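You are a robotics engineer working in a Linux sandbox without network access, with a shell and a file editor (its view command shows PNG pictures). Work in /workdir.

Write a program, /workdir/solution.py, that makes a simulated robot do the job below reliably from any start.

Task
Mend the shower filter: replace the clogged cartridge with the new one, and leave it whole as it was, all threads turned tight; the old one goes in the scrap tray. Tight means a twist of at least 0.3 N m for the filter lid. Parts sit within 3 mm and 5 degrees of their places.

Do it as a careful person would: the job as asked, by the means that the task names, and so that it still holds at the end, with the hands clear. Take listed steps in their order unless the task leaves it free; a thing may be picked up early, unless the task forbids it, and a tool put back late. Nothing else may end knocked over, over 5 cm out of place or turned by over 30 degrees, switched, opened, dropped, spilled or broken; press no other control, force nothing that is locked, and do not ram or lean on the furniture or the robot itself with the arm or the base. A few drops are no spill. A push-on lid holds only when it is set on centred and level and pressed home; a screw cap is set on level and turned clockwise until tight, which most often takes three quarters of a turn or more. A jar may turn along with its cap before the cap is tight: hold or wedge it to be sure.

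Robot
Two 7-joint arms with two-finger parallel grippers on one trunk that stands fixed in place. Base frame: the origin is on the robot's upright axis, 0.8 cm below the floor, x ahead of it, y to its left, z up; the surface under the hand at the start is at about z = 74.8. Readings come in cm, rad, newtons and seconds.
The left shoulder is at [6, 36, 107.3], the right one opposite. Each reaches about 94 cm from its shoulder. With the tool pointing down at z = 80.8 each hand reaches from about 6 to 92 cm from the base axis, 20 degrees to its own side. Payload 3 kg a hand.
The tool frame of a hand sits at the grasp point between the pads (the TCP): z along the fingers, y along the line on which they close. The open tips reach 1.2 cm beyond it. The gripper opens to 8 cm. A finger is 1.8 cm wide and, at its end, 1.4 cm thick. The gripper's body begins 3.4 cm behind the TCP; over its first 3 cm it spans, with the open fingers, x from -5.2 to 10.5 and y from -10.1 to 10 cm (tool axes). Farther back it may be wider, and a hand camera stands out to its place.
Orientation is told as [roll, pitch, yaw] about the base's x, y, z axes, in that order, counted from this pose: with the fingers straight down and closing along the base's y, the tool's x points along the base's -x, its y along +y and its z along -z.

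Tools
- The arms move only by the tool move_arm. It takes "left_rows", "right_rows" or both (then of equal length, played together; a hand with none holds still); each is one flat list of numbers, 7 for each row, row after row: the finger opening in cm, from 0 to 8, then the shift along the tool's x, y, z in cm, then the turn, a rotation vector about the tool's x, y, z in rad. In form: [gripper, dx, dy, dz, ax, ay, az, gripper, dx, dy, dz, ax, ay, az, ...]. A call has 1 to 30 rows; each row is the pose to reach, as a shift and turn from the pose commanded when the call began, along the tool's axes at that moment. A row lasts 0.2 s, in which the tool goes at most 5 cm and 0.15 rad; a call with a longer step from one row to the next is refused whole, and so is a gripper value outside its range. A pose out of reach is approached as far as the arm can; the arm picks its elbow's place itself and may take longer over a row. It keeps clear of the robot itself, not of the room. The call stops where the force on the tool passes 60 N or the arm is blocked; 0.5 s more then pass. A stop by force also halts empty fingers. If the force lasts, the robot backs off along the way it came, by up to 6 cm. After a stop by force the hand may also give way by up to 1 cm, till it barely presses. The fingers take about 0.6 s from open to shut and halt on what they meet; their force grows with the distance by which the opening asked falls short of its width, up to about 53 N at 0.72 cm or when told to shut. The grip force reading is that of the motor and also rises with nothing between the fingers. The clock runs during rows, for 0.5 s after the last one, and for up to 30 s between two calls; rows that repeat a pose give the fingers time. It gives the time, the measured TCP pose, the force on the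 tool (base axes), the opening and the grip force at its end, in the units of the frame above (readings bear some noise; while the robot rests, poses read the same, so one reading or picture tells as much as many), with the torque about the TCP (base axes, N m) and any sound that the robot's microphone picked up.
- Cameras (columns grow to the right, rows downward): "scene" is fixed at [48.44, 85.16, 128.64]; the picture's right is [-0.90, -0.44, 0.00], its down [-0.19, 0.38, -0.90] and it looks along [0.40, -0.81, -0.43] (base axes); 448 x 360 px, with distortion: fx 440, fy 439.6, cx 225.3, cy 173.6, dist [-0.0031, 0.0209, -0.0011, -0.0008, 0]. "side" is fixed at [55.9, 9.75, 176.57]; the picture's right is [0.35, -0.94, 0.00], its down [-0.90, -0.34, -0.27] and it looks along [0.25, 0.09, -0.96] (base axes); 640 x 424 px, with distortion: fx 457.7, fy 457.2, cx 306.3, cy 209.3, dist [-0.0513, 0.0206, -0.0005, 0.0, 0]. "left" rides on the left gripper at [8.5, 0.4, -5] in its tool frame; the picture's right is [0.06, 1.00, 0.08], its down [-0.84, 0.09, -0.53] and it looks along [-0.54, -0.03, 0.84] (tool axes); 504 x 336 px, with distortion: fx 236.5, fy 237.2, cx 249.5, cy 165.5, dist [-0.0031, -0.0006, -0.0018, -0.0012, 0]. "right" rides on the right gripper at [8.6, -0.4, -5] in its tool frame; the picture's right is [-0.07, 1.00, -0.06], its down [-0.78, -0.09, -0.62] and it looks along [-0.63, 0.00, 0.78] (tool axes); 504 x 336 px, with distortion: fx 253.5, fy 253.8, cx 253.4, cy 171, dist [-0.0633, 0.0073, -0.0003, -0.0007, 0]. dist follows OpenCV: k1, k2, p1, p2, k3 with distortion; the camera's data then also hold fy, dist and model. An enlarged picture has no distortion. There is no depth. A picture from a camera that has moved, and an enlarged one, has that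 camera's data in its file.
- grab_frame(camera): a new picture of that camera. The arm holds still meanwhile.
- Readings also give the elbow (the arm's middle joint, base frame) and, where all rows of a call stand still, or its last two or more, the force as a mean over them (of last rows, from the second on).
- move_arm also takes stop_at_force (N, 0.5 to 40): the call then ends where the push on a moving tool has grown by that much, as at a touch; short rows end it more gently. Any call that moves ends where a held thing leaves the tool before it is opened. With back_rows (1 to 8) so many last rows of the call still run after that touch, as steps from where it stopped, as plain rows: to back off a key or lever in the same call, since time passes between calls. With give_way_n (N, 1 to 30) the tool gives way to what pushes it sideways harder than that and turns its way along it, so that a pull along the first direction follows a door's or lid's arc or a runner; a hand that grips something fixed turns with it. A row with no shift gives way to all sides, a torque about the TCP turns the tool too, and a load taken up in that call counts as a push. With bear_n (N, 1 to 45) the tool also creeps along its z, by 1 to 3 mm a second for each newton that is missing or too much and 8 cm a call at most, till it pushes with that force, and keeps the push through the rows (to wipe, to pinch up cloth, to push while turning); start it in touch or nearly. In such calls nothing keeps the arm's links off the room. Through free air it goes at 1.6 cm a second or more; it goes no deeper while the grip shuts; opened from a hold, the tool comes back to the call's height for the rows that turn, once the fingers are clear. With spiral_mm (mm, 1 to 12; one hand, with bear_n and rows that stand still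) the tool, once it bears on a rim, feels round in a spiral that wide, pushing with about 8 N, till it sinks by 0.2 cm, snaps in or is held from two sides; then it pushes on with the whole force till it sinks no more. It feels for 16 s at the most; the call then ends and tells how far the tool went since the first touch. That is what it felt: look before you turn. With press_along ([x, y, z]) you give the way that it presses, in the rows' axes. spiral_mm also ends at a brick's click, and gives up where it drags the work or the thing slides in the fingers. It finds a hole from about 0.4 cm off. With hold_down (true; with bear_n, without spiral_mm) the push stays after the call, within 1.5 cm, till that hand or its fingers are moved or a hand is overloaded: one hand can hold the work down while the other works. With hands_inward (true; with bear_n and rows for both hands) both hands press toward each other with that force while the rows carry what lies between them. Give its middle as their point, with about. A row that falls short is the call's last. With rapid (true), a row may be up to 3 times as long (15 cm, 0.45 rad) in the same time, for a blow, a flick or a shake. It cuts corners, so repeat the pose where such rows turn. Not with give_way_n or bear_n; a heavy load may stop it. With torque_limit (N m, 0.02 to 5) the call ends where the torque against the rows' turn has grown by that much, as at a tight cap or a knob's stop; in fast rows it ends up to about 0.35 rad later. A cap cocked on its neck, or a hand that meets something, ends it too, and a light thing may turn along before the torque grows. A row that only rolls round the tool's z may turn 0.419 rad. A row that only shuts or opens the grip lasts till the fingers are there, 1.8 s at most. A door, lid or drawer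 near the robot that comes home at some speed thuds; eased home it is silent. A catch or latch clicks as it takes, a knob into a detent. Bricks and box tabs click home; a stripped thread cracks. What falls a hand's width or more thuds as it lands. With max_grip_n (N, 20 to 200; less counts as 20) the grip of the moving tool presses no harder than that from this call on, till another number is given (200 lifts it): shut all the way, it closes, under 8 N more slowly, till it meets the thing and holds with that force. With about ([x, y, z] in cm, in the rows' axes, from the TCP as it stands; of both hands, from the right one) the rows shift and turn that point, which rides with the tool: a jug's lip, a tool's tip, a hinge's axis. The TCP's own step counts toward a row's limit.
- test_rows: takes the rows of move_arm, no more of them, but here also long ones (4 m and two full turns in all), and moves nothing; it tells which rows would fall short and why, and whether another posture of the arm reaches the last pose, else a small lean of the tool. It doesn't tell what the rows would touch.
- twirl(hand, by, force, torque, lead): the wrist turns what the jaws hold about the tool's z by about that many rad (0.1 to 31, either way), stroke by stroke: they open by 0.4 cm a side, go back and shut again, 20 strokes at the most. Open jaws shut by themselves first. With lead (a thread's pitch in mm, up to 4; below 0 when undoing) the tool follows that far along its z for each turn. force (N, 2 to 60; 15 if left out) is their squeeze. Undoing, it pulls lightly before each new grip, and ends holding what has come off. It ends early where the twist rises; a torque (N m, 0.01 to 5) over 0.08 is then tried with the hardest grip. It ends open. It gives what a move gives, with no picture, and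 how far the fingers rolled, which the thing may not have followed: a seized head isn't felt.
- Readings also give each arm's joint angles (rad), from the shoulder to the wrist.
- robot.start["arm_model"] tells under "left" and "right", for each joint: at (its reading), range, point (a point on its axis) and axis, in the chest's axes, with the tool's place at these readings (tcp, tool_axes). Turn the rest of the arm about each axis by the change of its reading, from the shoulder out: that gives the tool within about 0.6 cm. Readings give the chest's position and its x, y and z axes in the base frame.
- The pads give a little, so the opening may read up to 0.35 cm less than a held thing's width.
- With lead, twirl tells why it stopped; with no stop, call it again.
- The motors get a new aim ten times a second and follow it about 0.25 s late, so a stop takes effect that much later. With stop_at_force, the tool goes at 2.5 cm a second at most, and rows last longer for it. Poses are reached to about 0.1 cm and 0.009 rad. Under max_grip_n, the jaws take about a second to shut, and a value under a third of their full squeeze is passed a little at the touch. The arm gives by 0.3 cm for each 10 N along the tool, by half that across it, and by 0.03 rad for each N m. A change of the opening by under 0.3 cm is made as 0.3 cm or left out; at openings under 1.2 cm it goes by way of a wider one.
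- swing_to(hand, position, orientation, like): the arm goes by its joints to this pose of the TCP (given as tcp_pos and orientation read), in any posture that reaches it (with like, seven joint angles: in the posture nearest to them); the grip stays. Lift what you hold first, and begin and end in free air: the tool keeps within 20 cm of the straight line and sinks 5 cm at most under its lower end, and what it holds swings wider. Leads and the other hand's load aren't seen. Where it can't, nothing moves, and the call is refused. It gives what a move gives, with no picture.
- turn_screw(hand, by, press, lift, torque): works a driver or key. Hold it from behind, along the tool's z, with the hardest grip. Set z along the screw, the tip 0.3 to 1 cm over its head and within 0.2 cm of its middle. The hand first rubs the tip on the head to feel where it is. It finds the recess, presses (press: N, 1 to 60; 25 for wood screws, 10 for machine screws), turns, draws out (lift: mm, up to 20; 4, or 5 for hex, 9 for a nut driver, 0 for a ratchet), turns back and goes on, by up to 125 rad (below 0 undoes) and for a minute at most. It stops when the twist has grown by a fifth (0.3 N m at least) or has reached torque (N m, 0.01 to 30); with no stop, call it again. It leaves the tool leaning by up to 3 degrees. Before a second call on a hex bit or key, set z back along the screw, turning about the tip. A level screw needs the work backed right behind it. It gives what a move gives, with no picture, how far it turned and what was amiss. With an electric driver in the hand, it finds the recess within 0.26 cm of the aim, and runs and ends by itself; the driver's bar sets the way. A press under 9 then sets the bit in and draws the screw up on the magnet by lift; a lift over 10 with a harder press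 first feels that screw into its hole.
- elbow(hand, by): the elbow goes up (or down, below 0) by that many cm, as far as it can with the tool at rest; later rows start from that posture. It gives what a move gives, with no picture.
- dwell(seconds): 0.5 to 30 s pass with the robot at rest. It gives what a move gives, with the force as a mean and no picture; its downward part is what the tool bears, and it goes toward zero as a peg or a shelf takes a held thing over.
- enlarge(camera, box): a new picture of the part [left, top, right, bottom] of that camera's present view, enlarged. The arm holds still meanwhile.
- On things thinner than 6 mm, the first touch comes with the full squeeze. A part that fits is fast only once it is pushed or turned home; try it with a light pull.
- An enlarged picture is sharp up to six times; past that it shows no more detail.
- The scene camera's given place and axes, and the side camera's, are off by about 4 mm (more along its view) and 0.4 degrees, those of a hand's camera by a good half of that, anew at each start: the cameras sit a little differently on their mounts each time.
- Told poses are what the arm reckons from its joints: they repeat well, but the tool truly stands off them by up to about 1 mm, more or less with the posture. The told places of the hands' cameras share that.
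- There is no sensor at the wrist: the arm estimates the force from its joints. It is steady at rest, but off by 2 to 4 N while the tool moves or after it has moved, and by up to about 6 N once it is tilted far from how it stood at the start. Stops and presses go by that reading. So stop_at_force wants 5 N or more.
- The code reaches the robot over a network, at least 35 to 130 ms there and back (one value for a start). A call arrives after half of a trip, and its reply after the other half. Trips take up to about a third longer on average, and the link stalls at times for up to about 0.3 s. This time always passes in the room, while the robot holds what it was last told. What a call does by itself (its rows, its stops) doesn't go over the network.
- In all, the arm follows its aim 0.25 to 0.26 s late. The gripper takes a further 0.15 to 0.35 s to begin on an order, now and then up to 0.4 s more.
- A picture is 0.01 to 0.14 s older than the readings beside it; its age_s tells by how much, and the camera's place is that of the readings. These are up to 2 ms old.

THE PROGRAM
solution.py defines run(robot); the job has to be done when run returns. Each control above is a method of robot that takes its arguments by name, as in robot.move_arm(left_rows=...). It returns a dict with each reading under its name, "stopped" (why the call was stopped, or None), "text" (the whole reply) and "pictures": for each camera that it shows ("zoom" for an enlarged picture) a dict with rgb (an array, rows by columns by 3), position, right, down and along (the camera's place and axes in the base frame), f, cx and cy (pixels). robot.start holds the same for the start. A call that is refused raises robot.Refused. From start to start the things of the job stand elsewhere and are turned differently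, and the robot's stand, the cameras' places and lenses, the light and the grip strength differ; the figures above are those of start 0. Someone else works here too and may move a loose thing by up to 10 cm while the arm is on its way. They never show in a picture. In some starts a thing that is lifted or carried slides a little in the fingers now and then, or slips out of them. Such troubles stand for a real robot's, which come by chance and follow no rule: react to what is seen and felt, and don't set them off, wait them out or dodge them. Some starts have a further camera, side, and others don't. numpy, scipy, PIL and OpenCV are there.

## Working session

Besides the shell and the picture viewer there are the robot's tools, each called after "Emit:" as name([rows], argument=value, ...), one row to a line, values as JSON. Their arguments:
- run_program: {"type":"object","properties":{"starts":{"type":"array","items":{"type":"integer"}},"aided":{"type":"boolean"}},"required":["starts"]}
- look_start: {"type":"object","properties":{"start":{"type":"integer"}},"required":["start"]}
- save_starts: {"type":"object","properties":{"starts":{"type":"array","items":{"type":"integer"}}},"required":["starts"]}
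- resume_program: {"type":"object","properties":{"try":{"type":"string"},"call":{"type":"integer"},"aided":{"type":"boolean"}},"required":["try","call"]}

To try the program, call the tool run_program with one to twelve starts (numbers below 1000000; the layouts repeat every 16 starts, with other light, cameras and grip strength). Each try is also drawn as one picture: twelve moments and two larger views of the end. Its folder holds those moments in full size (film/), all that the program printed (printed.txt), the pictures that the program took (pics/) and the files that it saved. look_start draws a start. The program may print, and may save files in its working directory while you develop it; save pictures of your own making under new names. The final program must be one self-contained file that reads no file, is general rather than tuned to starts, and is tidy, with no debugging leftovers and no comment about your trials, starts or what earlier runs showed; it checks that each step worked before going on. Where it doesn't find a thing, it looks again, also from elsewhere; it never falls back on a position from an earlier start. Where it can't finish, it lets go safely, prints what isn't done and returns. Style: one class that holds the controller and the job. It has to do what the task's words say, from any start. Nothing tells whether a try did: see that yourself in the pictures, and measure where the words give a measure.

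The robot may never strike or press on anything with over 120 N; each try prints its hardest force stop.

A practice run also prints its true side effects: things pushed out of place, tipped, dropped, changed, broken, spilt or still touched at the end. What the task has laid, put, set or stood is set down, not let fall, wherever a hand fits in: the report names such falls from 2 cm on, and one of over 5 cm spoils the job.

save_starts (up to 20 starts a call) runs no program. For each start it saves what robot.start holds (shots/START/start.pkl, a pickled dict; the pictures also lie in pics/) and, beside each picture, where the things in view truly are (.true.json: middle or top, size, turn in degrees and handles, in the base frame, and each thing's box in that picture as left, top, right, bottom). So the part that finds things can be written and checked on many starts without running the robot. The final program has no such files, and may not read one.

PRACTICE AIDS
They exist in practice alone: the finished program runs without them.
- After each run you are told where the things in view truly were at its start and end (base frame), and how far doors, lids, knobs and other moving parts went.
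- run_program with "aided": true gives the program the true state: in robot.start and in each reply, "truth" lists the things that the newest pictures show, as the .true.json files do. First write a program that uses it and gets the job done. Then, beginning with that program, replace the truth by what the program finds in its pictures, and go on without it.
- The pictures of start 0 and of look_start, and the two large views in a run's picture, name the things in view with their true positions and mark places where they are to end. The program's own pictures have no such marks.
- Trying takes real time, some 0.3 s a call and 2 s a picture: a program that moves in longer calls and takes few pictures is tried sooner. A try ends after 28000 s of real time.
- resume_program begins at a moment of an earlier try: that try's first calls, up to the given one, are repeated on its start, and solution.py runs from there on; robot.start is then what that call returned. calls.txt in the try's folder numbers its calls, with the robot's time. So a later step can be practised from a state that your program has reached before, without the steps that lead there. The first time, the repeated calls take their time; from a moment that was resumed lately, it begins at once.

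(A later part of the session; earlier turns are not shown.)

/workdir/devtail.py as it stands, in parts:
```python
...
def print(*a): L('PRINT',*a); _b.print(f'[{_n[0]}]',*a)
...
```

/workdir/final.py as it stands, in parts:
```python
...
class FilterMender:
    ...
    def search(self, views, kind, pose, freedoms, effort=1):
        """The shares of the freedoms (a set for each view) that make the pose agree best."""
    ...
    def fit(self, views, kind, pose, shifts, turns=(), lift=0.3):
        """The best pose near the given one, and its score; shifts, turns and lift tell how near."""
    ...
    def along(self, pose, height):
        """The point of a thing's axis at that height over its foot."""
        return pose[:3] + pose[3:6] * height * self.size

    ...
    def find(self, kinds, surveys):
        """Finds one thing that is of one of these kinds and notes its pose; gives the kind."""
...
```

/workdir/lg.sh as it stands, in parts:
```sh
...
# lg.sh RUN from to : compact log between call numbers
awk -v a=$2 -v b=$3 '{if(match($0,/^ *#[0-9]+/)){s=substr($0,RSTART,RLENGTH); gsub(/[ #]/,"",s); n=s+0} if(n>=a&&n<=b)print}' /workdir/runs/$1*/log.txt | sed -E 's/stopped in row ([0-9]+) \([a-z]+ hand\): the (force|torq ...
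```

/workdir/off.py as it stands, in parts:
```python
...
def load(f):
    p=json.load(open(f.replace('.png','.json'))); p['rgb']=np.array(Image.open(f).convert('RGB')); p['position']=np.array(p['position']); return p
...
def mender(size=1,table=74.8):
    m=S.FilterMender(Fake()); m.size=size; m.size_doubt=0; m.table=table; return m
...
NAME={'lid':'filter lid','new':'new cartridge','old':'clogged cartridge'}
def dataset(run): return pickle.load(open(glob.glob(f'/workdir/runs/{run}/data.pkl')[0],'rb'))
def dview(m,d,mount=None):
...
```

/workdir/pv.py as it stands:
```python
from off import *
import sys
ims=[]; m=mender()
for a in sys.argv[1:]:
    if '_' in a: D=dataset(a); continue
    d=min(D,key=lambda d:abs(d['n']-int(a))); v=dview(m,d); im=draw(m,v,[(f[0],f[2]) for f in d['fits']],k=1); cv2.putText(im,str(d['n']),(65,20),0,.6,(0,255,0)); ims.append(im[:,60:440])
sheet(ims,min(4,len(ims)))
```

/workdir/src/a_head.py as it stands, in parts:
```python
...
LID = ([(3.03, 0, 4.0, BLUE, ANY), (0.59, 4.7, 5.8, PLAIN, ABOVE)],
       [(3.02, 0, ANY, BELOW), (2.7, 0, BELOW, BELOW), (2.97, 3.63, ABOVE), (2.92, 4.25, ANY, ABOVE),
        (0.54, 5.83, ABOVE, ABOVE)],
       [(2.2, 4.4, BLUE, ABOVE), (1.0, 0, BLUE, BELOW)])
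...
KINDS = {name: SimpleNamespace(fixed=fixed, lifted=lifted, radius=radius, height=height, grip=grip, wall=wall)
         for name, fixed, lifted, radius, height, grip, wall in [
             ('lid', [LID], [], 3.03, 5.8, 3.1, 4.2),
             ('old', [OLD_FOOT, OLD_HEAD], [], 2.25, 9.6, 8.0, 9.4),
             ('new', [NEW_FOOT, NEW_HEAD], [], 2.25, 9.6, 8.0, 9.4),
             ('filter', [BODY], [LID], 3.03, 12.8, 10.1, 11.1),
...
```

```bash
cd /workdir && sed -n 288,312p runs/056_start120/log.txt | sed -E 's/stopped in row ([0-9]+) \([a-z]+ hand\): the (force|torque).*/STOP\1 \2/; s/, / /g; s/^ +//; s/ 0.00 0.00 1.00 / UP /' | cut -c1-160; echo; n=$(grep -n "> put_on lid" runs/056_start127/log.txt | head -1 | cut -d: -f1);  sed -n "$((n+18)),$((n+40))p" runs/056_start127/log.txt | sed -E 's/stopped in row ([0-9]+) \([a-z]+ hand\): the (force|torque).*/STOP\1 \2/; s/, / /g; s/^ +//; s/ 0.00 0.00 1.00 / UP /' | cut -c1-160
```

```text
> hold_housing
#208 t494.6 r n12 [62.05 -31.04 104.41] [0.002 -0.007 0.002] F [0.7 1.1 0.5] tw -0.12 o 8.0 
#209 t499.9 l n24 [65.51 13.61 97.62] [0.007 1.094 1.21] F [-2.6 0.8 -0.7] tw -0.34 o 7.99 
#210 t503.1 l n13 [66.68 8.18 78.4] [-0.028 1.438 1.537] F [-2.5 2.0 3.9] tw -0.29 o 7.99 
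#211 pic left
= fit_resting filter ([66.55 0.44 73.39 UP 0.90 0.85],0.44) truth@211 [66.5 0.2] foot 73.4 tilt 0 yaw -90.0 | part@211 foot 80.4 yaw 174.0
#212 t504.1 l n1 [66.58 5.97 78.28] [0.019 1.424 1.597] F [-2.3 2.1 2.0] tw -0.20 o 7.99 
#213 t506.9 l n11 [66.46 0.86 78.46] [-0.012 1.433 1.559] F [-1.7 1.4 1.2] tw -0.29 o 7.99 
#214 t508.9 l n3 [66.47 0.87 78.47] [-0.014 1.433 1.556] F [-1.9 1.3 1.4] tw -0.32 o 5.09 
#215 t514.4 r n24 [63.93 -6.73 96.18] [0.002 -0.845 1.028] F [1.2 -0.9 1.4] tw -0.17 o 8.0 
#216 t516.0 r n5 [64.07 -4.56 87.05] [-0.004 -0.916 1.124] F [1.3 -1.0 2.4] tw -0.12 o 8.0 
#217 t519.4 r n14 [66.37 0.27 83.06] [-0.002 -0.925 1.122] F [1.0 -1.3 1.9] tw -0.15 o 8.0 
#218 t521.4 r n3 [66.38 0.23 83.08] [-0.004 -0.925 1.122] F [4.9 -2.2 2.6] tw -0.11 o 5.44 
#219 t525.7 r n16 [66.91 -0.4 83.17] [0.007 -0.913 1.962] F [3.1 -11.1 4.1] tw -1.81 o 5.41 
#220 t526.7 r n2 [66.68 -0.4 83.41] [0.014 -0.909 2.012] F [3.5 -12.5 -2.5] tw -0.01 o 5.41 
#221 t527.7 r n2 [66.68 -0.46 83.19] [0.016 -0.913 2.014] F [1.2 -14.0 5.1] tw 0.01 o 5.41 
#222 t530.6 r n3 [66.56 -0.9 83.22] [0.023 -0.904 2.016] F [1.8 1.7 -0.3] tw -0.08 o 8.0 
#223 t533.3 r n10 [66.35 0.87 83.22] [0.014 -0.937 1.089] F [-3.3 -12.3 9.0] tw -0.08 o 8.0 
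#224 t535.0 r n3 [66.83 0.59 83.31] [-0.007 -0.937 1.108] F [10.1 -9.8 9.5] tw 0.01 o 5.41 
#225 t538.8 r n16 [66.25 0.65 83.43] [0.049 -0.929 1.981] F [-3.8 -12.5 18.1] tw -0.25 o 5.41 
#226 t539.8 r n2 [66.24 0.64 83.43] [0.044 -0.929 1.986] F [-0.9 -10.1 5.9] tw -0.19 o 5.41 
#227 t540.8 r n2 [66.28 0.64 83.42] [0.045 -0.928 1.986] F [-2.8 -12.0 16.3] tw -0.20 o 5.41 
#228 t544.1 r n3 [66.3 0.18 83.48] [0.07 -0.932 1.958] F [1.8 -0.2 1.9] tw -0.18 o 8.0 
#229 t546.7 r n10 [66.27 0.66 83.15] [-0.061 -0.937 1.178] F [-0.2 -11.9 23.2] tw -0.14 o 8.0 
#230 t548.5 r n3 [66.74 0.42 83.2] [-0.073 -0.941 1.187] F [7.8 -11.8 22.4] tw 0.01 o 5.43 

#259 pic right
= fit lid ([63.52 -0.05 86.94 UP 0.93 0.00],0.39) truth@259 [63.6 0.0] foot 86.8 tilt 0 yaw 173.0
= fit lid ([63.52 -0.05 86.91 0.01 0.01 1.00 0.93 0.00],0.40) truth@259 [63.6 0.0] foot 86.8 tilt 0 yaw 173.0
= fit flank ([63.62 -0.22 74.56 UP 0.93 0.89],0.59) truth@259 [63.6 -0.2] foot 74.6 tilt 0 yaw -106.0
#260 t526.5 r n1 [63.86 -0.23 89.63] [0.003 -0.3 0.277] F [0.7 -0.5 -1.7] tw -0.05 o 5.58 
#261 t530.0 r n17 [63.88 -0.12 84.99] [0.002 -0.302 0.279] F [1.1 -0.6 -1.5] tw 0.01 o 5.58 STOP15 force
#262 t531.3 r n9 [63.85 -0.1 84.96] [-0.004 -0.293 0.281] F [-0.4 -1.1 0.5] tw 0.04 o 5.58 STOP4 force
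#263 t536.7 r n24 [63.9 -0.02 84.98] [0.003 -0.29 -0.92] F [1.3 0.0 3.0] tw -0.04 o 5.58 
#264 t537.4 r n1 [63.87 -0.06 84.97] [0.007 -0.289 -0.922] F [2.0 0.2 4.0] tw -0.05 o 5.58 
> release filter [63.61 -0.19 74.56 UP 0.93 1.35]
#265 t539.4 r n3 [63.88 -0.07 84.97] [0.005 -0.29 -0.921] F [1.0 -1.1 -0.3] tw -0.06 o 7.98 
#266 pic right
= fit filter ([64.22 -0.76 74.71 UP 0.93 1.56],0.29) truth@266 [64.2 -0.8] foot 74.6 tilt 0 yaw -174.0 | part@266 foot 81.3 yaw 95.0
#267 pic right
= fit_resting filter ([64.25 -0.79 74.63 UP 0.93 1.64],0.29) truth@267 [64.2 -0.8] foot 74.6 tilt 0 yaw -174.0 | part@267 foot 81.3 yaw 95.0
#268 t541.2 r n4 [63.85 -0.12 90.67] [-0.01 -0.295 -0.917] F [1.3 -0.2 -1.8] tw 0.04 o 7.98 
> tighten_lid
> hold_housing
#269 t545.4 r n18 [61.94 -31.02 105.59] [-0.002 -0.003 0.0] F [1.4 0.1 -0.5] tw -0.03 o 7.98 
#270 t550.7 l n24 [63.61 15.41 99.72] [0.0 0.939 1.031] F [-1.8 -0.1 -0.4] tw -0.16 o 8.0 
#271 t554.7 l n17 [64.18 7.15 79.54] [-0.042 1.433 1.527] F [-0.3 0.1 -0.2] tw -0.13 o 8.0 
#272 pic left
= fit_resting filter ([64.28 -0.34 74.54 -0.04 -0.23 0.97 0.93 1.92],0.36) truth@272 [64.2 -0.8] foot 74.6 tilt 0 yaw -174.0 | part@272 foot 81.3 yaw 95.0
```

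```bash
cd /workdir && python3 -c "
import pickle
d=pickle.load(open('runs/056_start127/data.pkl','rb'))
for e in d:
    if e['n']>=255:
        t=e['truth']; print(e['n'],[(k[7:10],t[k]['centre'],t[k]['tilt'],t[k]['yaw'],t[k]['foot_top_z']) for k in ('filter lid','filter housing')])
" | head -8; python3 pv.py 056_start127 259 267 272
```

```text
256 [('lid', [62.7, -20.1, 80.1], 0, 173.0, [77.3, 82.8]), ('hou', [63.6, -0.2, 78.4], 0, -106.0, [74.6, 82.1])]
259 [('lid', [63.6, 0.0, 89.6], 0, 173.0, [86.8, 92.3]), ('hou', [63.6, -0.2, 78.4], 0, -106.0, [74.6, 82.1])]
266 [('lid', [64.1, -2.2, 85.2], 27, 95.0, [81.3, 89.0]), ('hou', [64.2, -0.8, 78.4], 0, -174.0, [74.6, 82.1])]
267 [('lid', [64.1, -2.2, 85.2], 27, 95.0, [81.3, 89.0]), ('hou', [64.2, -0.8, 78.4], 0, -174.0, [74.6, 82.1])]
272 [('lid', [64.1, -2.2, 85.2], 27, 95.0, [81.3, 89.0]), ('hou', [64.2, -0.8, 78.4], 0, -174.0, [74.6, 82.1])]
404 [('lid', [64.5, -0.7, 83.7], 0, 63.0, [81.0, 86.4]), ('hou', [64.5, -0.7, 78.4], 0, 178.0, [74.6, 82.1])]
406 [('lid', [64.5, -0.7, 83.7], 0, 63.0, [81.0, 86.4]), ('hou', [64.5, -0.7, 78.4], 0, 178.0, [74.6, 82.1])]
410 [('lid', [64.5, -0.7, 83.7], 0, 63.0, [81.0, 86.4]), ('hou', [64.5, -0.7, 78.4], 0, 178.0, [74.6, 82.1])]
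```

View /workdir/v/a.png

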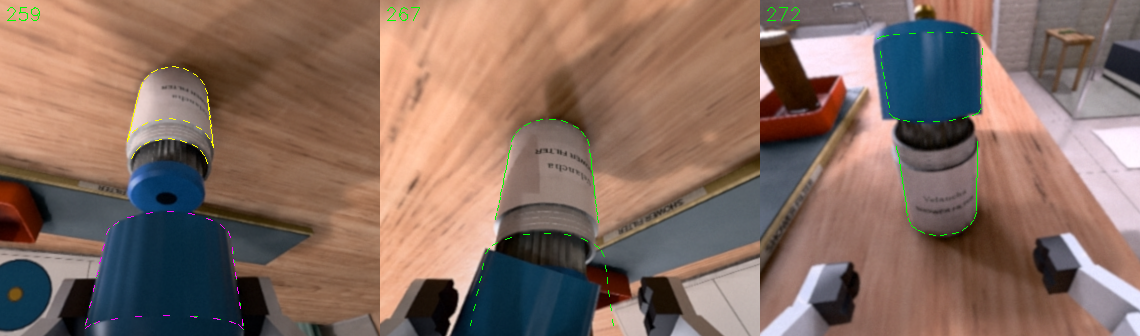

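```bash
cd /workdir && cat > sz4.py <<'E'
import re,glob,sys
for f in sorted(sum([glob.glob(f'runs/{p}*/log.txt') for p in sys.argv[1:]],[])):
    s=open(f).read()
    for m in re.finditer(r'> put_on lid',s):
        seg=s[m.end():]; e=min(x for x in (seg.find('> tighten'),seg.find('PRINT'),len(seg)) if x>=0); seg=seg[:e]
        fl=re.search(r'= fit flank \(\[(\S+) (\S+) .*truth@\d+ \[(\S+), (\S+)\] foot (\S+) tilt \d+ yaw (\S+)',seg)
        if not fl: continue
        ld=re.findall(r'= fit lid \(\[(\S+) (\S+) .*truth@\d+ \[(\S+), (\S+)\] foot (\S+) tilt (\d+) yaw (\S+)',seg[:fl.start()])[-2]
        r=re.search(r'> release filter \[.* (\S+) (\S+)\]',seg[fl.end():]); t=re.search(r'= fit_resting filter \(\[.* (\S+)\],(\S+)\) truth@\d+ \[(\S+), (\S+)\] foot (\S+) tilt \d+ yaw (\S+) \| part@\d+ foot (\S+) yaw (\S+)',seg[fl.end():])
        if not(r and t): print(f[5:18],'-'); continue
        f_=lambda a:float(a); w=lambda a:(a+180)%360-180
        print(f[5:17],'proud',r[2],'seen',t[1],t[2],'true %.2f'%((f_(t[7])-f_(t[5]))/f_(r[1])-6.9),'err %.2f %.2f'%tuple(f_(fl[1+i])-f_(fl[3+i])-f_(ld[i])+f_(ld[2+i]) for i in(0,1)),'tilt',ld[5],'shift %.1f %.1f'%(f_(t[3])-f_(fl[3]),f_(t[4])-f_(fl[4])),'turn lid %d hous %d'%(w(f_(t[8])-f_(ld[6])),w(f_(t[6])-f_(fl[6]))))
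E
python3 sz4.py 056
```

```text
056_start115 proud 0.94 seen 0.84 0.36 true 0.94 err 0.02 0.10 tilt 0 shift -0.1 0.0 turn lid -68 hous -11
056_start117 proud 1.29 seen 1.14 0.38 true 1.22 err 0.09 0.04 tilt 0 shift 0.2 0.1 turn lid -69 hous -15
056_start120 proud 1.02 seen 1.00 0.34 true 0.77 err 0.01 0.04 tilt 0 shift 0.0 -0.3 turn lid -68 hous -7
056_start126 proud 1.22 seen 1.12 0.36 true 1.19 err 0.13 0.02 tilt 0 shift 0.1 0.0 turn lid -69 hous -42
056_start127 proud 1.35 seen 1.64 0.29 true 0.30 err 0.10 0.03 tilt 0 shift 0.6 -0.6 turn lid -78 hous -68
056_start129 proud 1.34 seen 0.93 0.33 true 0.83 err 0.11 0.02 tilt 0 shift 0.1 0.2 turn lid -67 hous -39
056_start131 proud 1.19 seen 0.86 0.43 true 0.94 err 0.23 0.00 tilt 0 shift 0.1 0.3 turn lid -68 hous -14
056_start132 proud 0.98 seen 0.88 0.38 true 1.00 err 0.02 0.01 tilt 0 shift 0.1 0.0 turn lid -69 hous -11
056_start134 proud 1.40 seen 0.91 0.42 true 0.82 err 0.19 0.09 tilt 0 shift 0.0 0.2 turn lid -67 hous -4
056_start135 proud 1.20 seen 0.89 0.35 true 0.99 err 0.08 0.01 tilt 0 shift -0.1 0.3 turn lid -69 hous -8
056_start137 proud 1.05 seen 0.86 0.41 true 0.86 err 0.13 0.01 tilt 0 shift 0.1 -0.1 turn lid -69 hous -14
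```

```bash
cd /workdir && cat > sz5.py <<'E'
import re,glob,sys,numpy as np
for part in ('lid','new'):
  for pre in sys.argv[1:]:
    R=[]
    for f in sorted(glob.glob(f'runs/{pre}*/log.txt')):
        s=open(f).read()
        for m in re.finditer(r'> put_on '+part,s):
            seg=s[m.end():]; e=min(x for x in (seg.find('> release '+('filter' if part=='lid' else 'loaded')),seg.find('PRINT'),len(seg)) if x>=0); seg=seg[:e]
            fl=re.search(r'= fit flank \(\[(\S+) (\S+) (\S+).*truth@\d+ \[(\S+), (\S+)\] foot (\S+) ',seg)
            if not fl: continue
            ld=re.findall(r'= fit '+part+r' \(\[(\S+) (\S+) (\S+).*truth@\d+ \[(\S+), (\S+)\] foot (\S+) tilt (\d+)',seg[:fl.start()])[-2]
            if ld[6]!='0': continue
            yaw=float(re.search(r'\] \[\S+, \S+, (\S+)\] F',seg[fl.end():])[1]); c,s_=np.cos(yaw),np.sin(yaw); M=np.array([[c,s_,0],[-s_,c,0],[0,0,1]])
            a=np.array(fl.groups(),float); b=np.array(ld[:6],float)
            R.append(np.r_[M@(a[:3]-a[3:]),M@(b[:3]-b[3:])])
    if R:
        R=np.array(R); R=R[np.abs(R).max(1)<0.5]; D=R[:,:2]-R[:,3:5]
        print(part,pre,len(R),'flank',R[:,:3].mean(0).round(2),'load',R[:,3:].mean(0).round(2),'diff',D.mean(0).round(2),D.std(0).round(2))
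E
python3 sz5.py 05[0-4] 055 056
```

```text
lid 056 11 flank [ 0.02  0.01 -0.02] load [-0.09  0.    0.09] diff [0.11 0.01] [0.06 0.04]Traceback (most recent call last):
  File "/workdir/sz5.py", line 13, in <module>
    yaw=float(re.search(r'\] \[\S+, \S+, (\S+)\] F',seg[fl.end():])[1]); c,s_=np.cos(yaw),np.sin(yaw); M=np.array([[c,s_,0],[-s_,c,0],[0,0,1]])
              ~~~~~~~~~~~~~~~~~~~~~~~~~~~~~~~~~~~~~~~~~~~~~~~~~~~~~^^^
TypeError: 'NoneType' object is not subscriptable
```

```bash
cd /workdir && sed -i "s/            yaw=float/            if '] F' not in seg[fl.end():]: continue\n            yaw=float/" sz5.py && ls runs | cut -c1-3 | uniq -c | tail -12 | tr '\n' ' '; python3 sz5.py 04 05[0-4] 055 056; grep -h -A14 "> take lid" runs/056_start13[14]/log.txt | grep "= fit\|o 5\|o 6" | cut -c1-140
```

```text
      1 045       1 046       1 047       1 048       1 049       6 050       1 051       1 052       1 053       1 054       1 055      12 056 lid 04 27 flank [ 0.   -0.01 -0.02] load [-0.03 -0.    0.1 ] diff [ 0.03 -0.01] [0.05 0.05]
lid 056 11 flank [ 0.02  0.01 -0.02] load [-0.09  0.    0.09] diff [0.11 0.01] [0.06 0.04]
new 04 28 flank [-0.01 -0.01  0.05] load [0.01 0.02 0.02] diff [-0.01 -0.04] [0.07 0.05]
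new 056 10 flank [0.02 0.03 0.03] load [0.02 0.03 0.04] diff [0.01 0.  ] [0.06 0.06]
   = fit_resting lid ([64.44 -19.97 74.33 0.00 0.00 1.00 0.88 0.00],0.58) truth@273 [64.4, -20.0] foot 74.3 tilt 0 yaw -134.0
   = fit_resting lid ([64.35 -19.98 74.37 0.00 0.00 1.00 0.88 0.00],0.44) truth@276 [64.4, -20.0] foot 74.3 tilt 0 yaw -134.0
   #277 t599.4 r n3 [64.44, -20.0, 76.95] [-0.002, -0.302, 0.272] F [1.2, -0.2, 0.5] tw -0.01 o 5.4 
    #278 t600.6 r n3 [64.44, -20.0, 79.74] [-0.002, -0.302, 0.272] F [1.6, -0.3, -0.5] tw -0.06 o 5.4 
    = fit lid ([64.34 -20.02 77.16 -0.00 0.00 1.00 0.88 0.00],0.40) truth@279 [64.4, -20.0] foot 77.0 tilt 0 yaw -134.0
    = fit lid ([64.38 -20.02 77.09 0.02 0.01 1.00 0.88 0.00],0.41) truth@279 [64.4, -20.0] foot 77.0 tilt 0 yaw -134.0
   = fit_resting lid ([64.28 -20.02 74.77 0.00 0.00 1.00 1.01 0.00],0.53) truth@356 [64.2, -20.0] foot 74.9 tilt 0 yaw 55.0
   = fit_resting lid ([64.17 -19.98 74.95 0.00 0.00 1.00 1.01 0.00],0.42) truth@359 [64.2, -20.0] foot 74.9 tilt 0 yaw 55.0
   #360 t794.7 r n3 [64.28, -20.13, 77.88] [0.002, -0.297, 0.266] F [2.9, -1.7, 3.0] tw 0.11 o 6.1 
    #361 t795.9 r n3 [64.28, -20.08, 80.58] [0.002, -0.297, 0.266] F [0.3, -2.2, -0.7] tw 0.05 o 6.1 
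    = fit lid ([64.19 -20.13 77.69 0.00 -0.00 1.00 1.01 0.00],0.45) truth@362 [64.3, -20.1] foot 77.6 tilt 0 yaw 55.0
    = fit lid ([64.19 -20.14 77.69 0.00 -0.00 1.00 1.01 0.00],0.45) truth@362 [64.3, -20.1] foot 77.6 tilt 0 yaw 55.0
```

```bash
cd /workdir && cat pv.py | head -30; ls *.py | tr '\n' ' '; nproc
```

```text
from off import *
import sys
ims=[]; m=mender()
for a in sys.argv[1:]:
    if '_' in a: D=dataset(a); continue
    d=min(D,key=lambda d:abs(d['n']-int(a))); v=dview(m,d); im=draw(m,v,[(f[0],f[2]) for f in d['fits']],k=1); cv2.putText(im,str(d['n']),(65,20),0,.6,(0,255,0)); ims.append(im[:,60:440])
sheet(ims,min(4,len(ims)))
cand.py cast.py clings.py devtail.py e1.py e10.py e11.py e12.py e13.py e14.py e15.py e2.py e3.py e4.py e5.py e6.py e7.py e8.py e9.py ed.py exp_head.py final.py hook_cling.py hook_drop.py hook_peel.py hook_work.py joint1.py joint2.py lib.py mont.py off.py oracle.py ortho.py pairs.py pv.py pz.py replay.py show.py slip.py solution.py sz.py sz2.py sz3.py sz4.py sz5.py t1.py t10.py t11.py t2.py t29.py t3.py t4.py t5.py t6.py t7.py t8.py t9.py tintstat.py tl.py vis.py 2
```

```bash
cd /workdir && cat off.py | head -40; cat replay.py | head -30
```

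```text
"""offline helpers around final.py"""
import json,glob,pickle,numpy as np,cv2,importlib
from PIL import Image
from types import SimpleNamespace
import final as S
def load(f):
    p=json.load(open(f.replace('.png','.json'))); p['rgb']=np.array(Image.open(f).convert('RGB')); p['position']=np.array(p['position']); return p
class Fake:
    start={h+k:v for h in('left','right') for k,v in(('_tcp_pos',[60,0,100]),('_orientation',[0,0,0]))}
    def grab_frame(s,camera): return {'pictures':{camera:s.pic}}
def mender(size=1,table=74.8):
    m=S.FilterMender(Fake()); m.size=size; m.size_doubt=0; m.table=table; return m
def view(m,f,place=None):
    m.robot.pic=p=load(f); mo=m.mounts; m.mounts={}; v=m.look('left'); m.mounts=mo
    K=np.array([[p['f'],0,p['cx']],[0,p.get('fy',p['f']),p['cy']],[0,0,1]])
    v.raw=cv2.undistort(p['rgb'],K,np.array(p.get('dist',[0]*5),float))
    if place is not None: v.place=np.float32(place)
    return v
def draw(m,v,items,k=2,crop=None):
    im=cv2.resize(v.raw,None,fx=k,fy=k,interpolation=cv2.INTER_CUBIC); X=[];Y=[]
    for (kind,p),col in zip(items,[(0,255,0),(255,0,255),(255,255,0),(0,255,255)]*3):
        x,y,tx,ty,seen=m.project(v,m.samples[kind][0],np.atleast_2d(p).astype(np.float32)); X+=list(x[0]);Y+=list(y[0])
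        for a,b,c,d,e in zip(x[0],y[0],tx[0],ty[0],seen[0]):
            n=3/np.hypot(c,d)
            if e and abs(a)<5000 and abs(b)<5000: cv2.line(im,(int((a+.5)*k-c*n),int((b+.5)*k-d*n)),(int((a+.5)*k+c*n),int((b+.5)*k+d*n)),col,1)
    if crop:
        cx,cy=(min(X)+max(X))/2*k,(min(Y)+max(Y))/2*k
        im=cv2.getRectSubPix(im,(crop,crop),(float(cx),float(cy)))
    return im
def sheet(ims,cols,out='v/a.png'):
    ims=list(ims); ims+=[ims[0]*0]*(-len(ims)%cols)
    cv2.imwrite(out,np.vstack([np.hstack(ims[i:i+cols]) for i in range(0,len(ims),cols)])[...,::-1])
NAME={'lid':'filter lid','new':'new cartridge','old':'clogged cartridge'}
def dataset(run): return pickle.load(open(glob.glob(f'/workdir/runs/{run}/data.pkl')[0],'rb'))
def dview(m,d,mount=None):
    p=dict(d['pic']); p['rgb']=cv2.imdecode(p['rgb'],1); p['position']=np.array(p['position'],float); m.robot.pic=p
    mo=m.mounts; m.mounts={}; v=m.look('left'); m.mounts=mo
    K=np.array([[p['f'],0,p['cx']],[0,p.get('fy',p['f']),p['cy']],[0,0,1]])
    v.raw=cv2.undistort(p['rgb'],K,np.array(p.get('dist',[0]*5),float))
    mount=d['mount'] if mount is None else mount
from off import *
import sys
np.set_printoptions(precision=2,suppress=True,linewidth=200,floatmode='fixed')
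rng=np.random.default_rng(1); rows={}
for run in sys.argv[1:] or ['020_start0','021_start1','021_start3','021_start4','021_start8']:
    D=dataset(run); m,M=calibrated(run,D); m.size+=0.03/6.06; m.calibrate()
    print(run,'size',m.size,*[(m.mounts[h]-M[run,h][:3]) for h in S.SIDE])
    for i,d in enumerate(D):
        if d['mount'] is None: continue
        done=set()
        for k,pr,p,c in d['fits']:
            tt=d['truth'].get(NAME.get(k,'filter housing'))
            if (run[-1],i) in (('0',25),('8',31),('8',32)) or (k=='old' and i==22) or k in done or c=='find' or tt['tilt']>0 or tt['n']!=d['n'] or np.linalg.norm(p[:3]-pr[:3])>2: continue
            done.add(k); at(m,d); sz=m.size; m.size=M[run,'left'][6]; t=tpose(m,d,k); m.size=sz; pr=t+np.r_[rng.normal(size=3)*.12,0,0,0,0,rng.normal()*.1*(k in S.CARRIES)]
            if c=='watch_load':
                m.bear(d['hand'],k,t+(pr-t)/2)
                try: v=m.watch_load()
                except RuntimeError as e: print(run,i,e)
                q=m.load_pose(); sc=m.score([m.look(d['hand'])],k,q,True)[0]; m.load=None
            else: q,sc=m.fit_resting([m.look(d['hand'])],k,pr,.4)
            near=np.linalg.norm(m.along(t,S.KINDS[k].grip)-d['tool'][:3])<2.5
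            rows.setdefault((k,c[:8],'near' if near else 'side' if d['tool'][5]<-1 else 'far'),[]).append((run[-6:],i,np.r_[(q-t)[:3],np.hypot(*q[3:5]),(q-t)[7],sc]))
for key in sorted(rows):
    E=np.array([r[2] for r in rows[key]]); j=np.abs(E[:,:5]*[1,1,1,5,1]).max(1).argmax()
    print('%-28s'%' '.join(key),'n%2d'%len(E),'max',np.abs(E[:,:5]).max(0),'score %.2f-%.2f'%(E[:,5].min(),E[:,5].max()),rows[key][j][:2])
```

```bash
cd /workdir && sed -n 40,60p off.py | cut -c1-200; cat > sz6.py <<'E'
from off import *
np.set_printoptions(precision=2,suppress=True,linewidth=200,floatmode='fixed')
runs=[r.split('/')[-1] for r in glob.glob('runs/056*')]
for rad,ring in ((3.03,3.02),(3.06,3.02),(3.06,3.06)):
    S.LID[0][0]=(rad,0,4.0,S.BLUE,S.ANY); S.LID[1][0]=(ring,0,S.ANY,S.BELOW)
    rows={}
    for run in runs:
        for d in dataset(run):
            if d['mount'] is None or not d['fits']: continue
            k,pr,p,c=d['fits'][0]
            if k not in('lid','filter') or c not in('watch_load','confirm'): continue
            t=d['truth'].get(NAME.get(k,'filter housing'))
            if t['tilt']>0 or t['n']!=d['n']: continue
            T=np.r_[t['centre'][:2],t['foot_top_z'][0]]
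            if np.linalg.norm(p[:3]-T)>0.5: continue
            m=mender(d['size'],d['table']); v=dview(m,d)
            q,sc=m.fit([v],k,np.r_[T,0,0,1,p[6:]],np.diag([.15,.15,.1 if c=='watch_load' else .06]),lift=.1)
            y=d['tool'][3]; e=q[:3]-T
            near=np.linalg.norm(m.along(q,S.KINDS[k].grip)-d['tool'][:3])<2.5
            rows.setdefault((k,c[:5],'near' if near else 'side' if d['tool'][5]<-1 else 'far'),[]).append([e[0]*np.cos(y)+e[1]*np.sin(y),e[2],sc])
    for key in sorted(rows): E=np.array(rows[key]); print(rad,ring,key,len(E),E.mean(0),E.std(0))
E
time python3 sz6.py
```

```text
    mount=d['mount'] if mount is None else mount
    if mount is not None and mount.ndim==2: v.matrix=np.float32(v.matrix@R.from_rotvec(m.axes(d['tool'])@mount[1]).as_matrix().T); mount=mount[0]
    if mount is not None: v.place=np.float32(p['position']+m.axes(d['tool'])@mount)
    return v
from scipy.spatial.transform import Rotation as R
def tview(m,run,d,rot=True):
    x=pickle.load(open('/workdir/mounts2.pkl','rb'))[run,d['hand']]; v=dview(m,d,x[:3]); m.size=x[6]
    if rot: v.matrix=np.float32(v.matrix@R.from_rotvec(m.axes(d['tool'])@x[3:6]).as_matrix())
    return v
def tpose(m,d,k):
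    t=d['truth'][NAME.get(k,'filter housing')]; p=np.r_[t['centre'][:2],t['foot_top_z'][0],0,0,1,m.size,0]
    if k in S.CARRIES: p[7]=(d['truth'][NAME[S.CARRIES[k]]]['foot_top_z'][0]-p[2])/m.size-S.SEAT[S.CARRIES[k]]
    return p
def at(m,d):
    """puts the offline mender at the moment of a logged picture"""
    p=dict(d['pic']); p['rgb']=cv2.imdecode(p['rgb'],1); p['position']=np.array(p['position'],float); m.robot.pic=p
    t=d['tool']; m.reading=dict(m.reading); m.reading[d['hand']+'_tcp_pos']=t[:3]; m.reading[d['hand']+'_opening']=d['jaws']
    m.reading[d['hand']+'_orientation']=R.from_euler('ZXY',t[3:]*[1,1,-1]).as_euler('xyz')
def calibrated(run,D):
    i=next(i for i,d in enumerate(D) if d['mount'] is not None); M=pickle.load(open('/workdir/mounts2.pkl','rb'))
    m=mender(D[i]['size'],D[i]['table']); seq=iter(D[i-4:i]); m.things['filter']=tpose(m,D[i-4],'filter')
3.03 3.02 ('filter', 'confi', 'far') 32 [-0.00  0.01  0.48] [0.12 0.03 0.09]
3.03 3.02 ('filter', 'confi', 'near') 54 [-0.03  0.05  0.41] [0.08 0.04 0.07]
3.03 3.02 ('filter', 'confi', 'side') 62 [0.04 0.00 0.44] [0.11 0.04 0.06]
3.03 3.02 ('filter', 'watch', 'near') 21 [-0.04  0.07  0.44] [0.07 0.06 0.06]
3.03 3.02 ('lid', 'confi', 'far') 12 [ 0.02 -0.00  0.55] [0.09 0.07 0.02]
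3.03 3.02 ('lid', 'confi', 'near') 24 [-0.03  0.06  0.44] [0.07 0.06 0.07]
3.03 3.02 ('lid', 'watch', 'near') 32 [-0.05  0.09  0.38] [0.09 0.08 0.05]
3.06 3.02 ('filter', 'confi', 'far') 32 [0.01 0.00 0.47] [0.12 0.03 0.09]
3.06 3.02 ('filter', 'confi', 'near') 54 [-0.00  0.02  0.40] [0.07 0.04 0.07]
3.06 3.02 ('filter', 'confi', 'side') 62 [ 0.01 -0.01  0.43] [0.11 0.03 0.06]
3.06 3.02 ('filter', 'watch', 'near') 21 [-0.02  0.04  0.44] [0.06 0.07 0.06]
3.06 3.02 ('lid', 'confi', 'far') 12 [ 0.04 -0.01  0.53] [0.08 0.06 0.02]
3.06 3.02 ('lid', 'confi', 'near') 24 [0.03 0.05 0.41] [0.07 0.06 0.07]
3.06 3.02 ('lid', 'watch', 'near') 32 [-0.01  0.07  0.38] [0.07 0.08 0.04]
3.06 3.06 ('filter', 'confi', 'far') 32 [ 0.03 -0.01  0.47] [0.12 0.03 0.09]
3.06 3.06 ('filter', 'confi', 'near') 54 [0.01 0.01 0.41] [0.07 0.04 0.06]
3.06 3.06 ('filter', 'confi', 'side') 62 [-0.01 -0.02  0.43] [0.11 0.03 0.06]
3.06 3.06 ('filter', 'watch', 'near') 21 [-0.00  0.02  0.44] [0.07 0.07 0.05]
3.06 3.06 ('lid', 'confi', 'far') 12 [ 0.07 -0.03  0.54] [0.09 0.06 0.02]
3.06 3.06 ('lid', 'confi', 'near') 24 [0.06 0.05 0.43] [0.07 0.06 0.07]
3.06 3.06 ('lid', 'watch', 'near') 32 [0.02 0.07 0.39] [0.07 0.08 0.04]
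real	1m8.012s
user	1m9.197s
sys	0m1.679s
```

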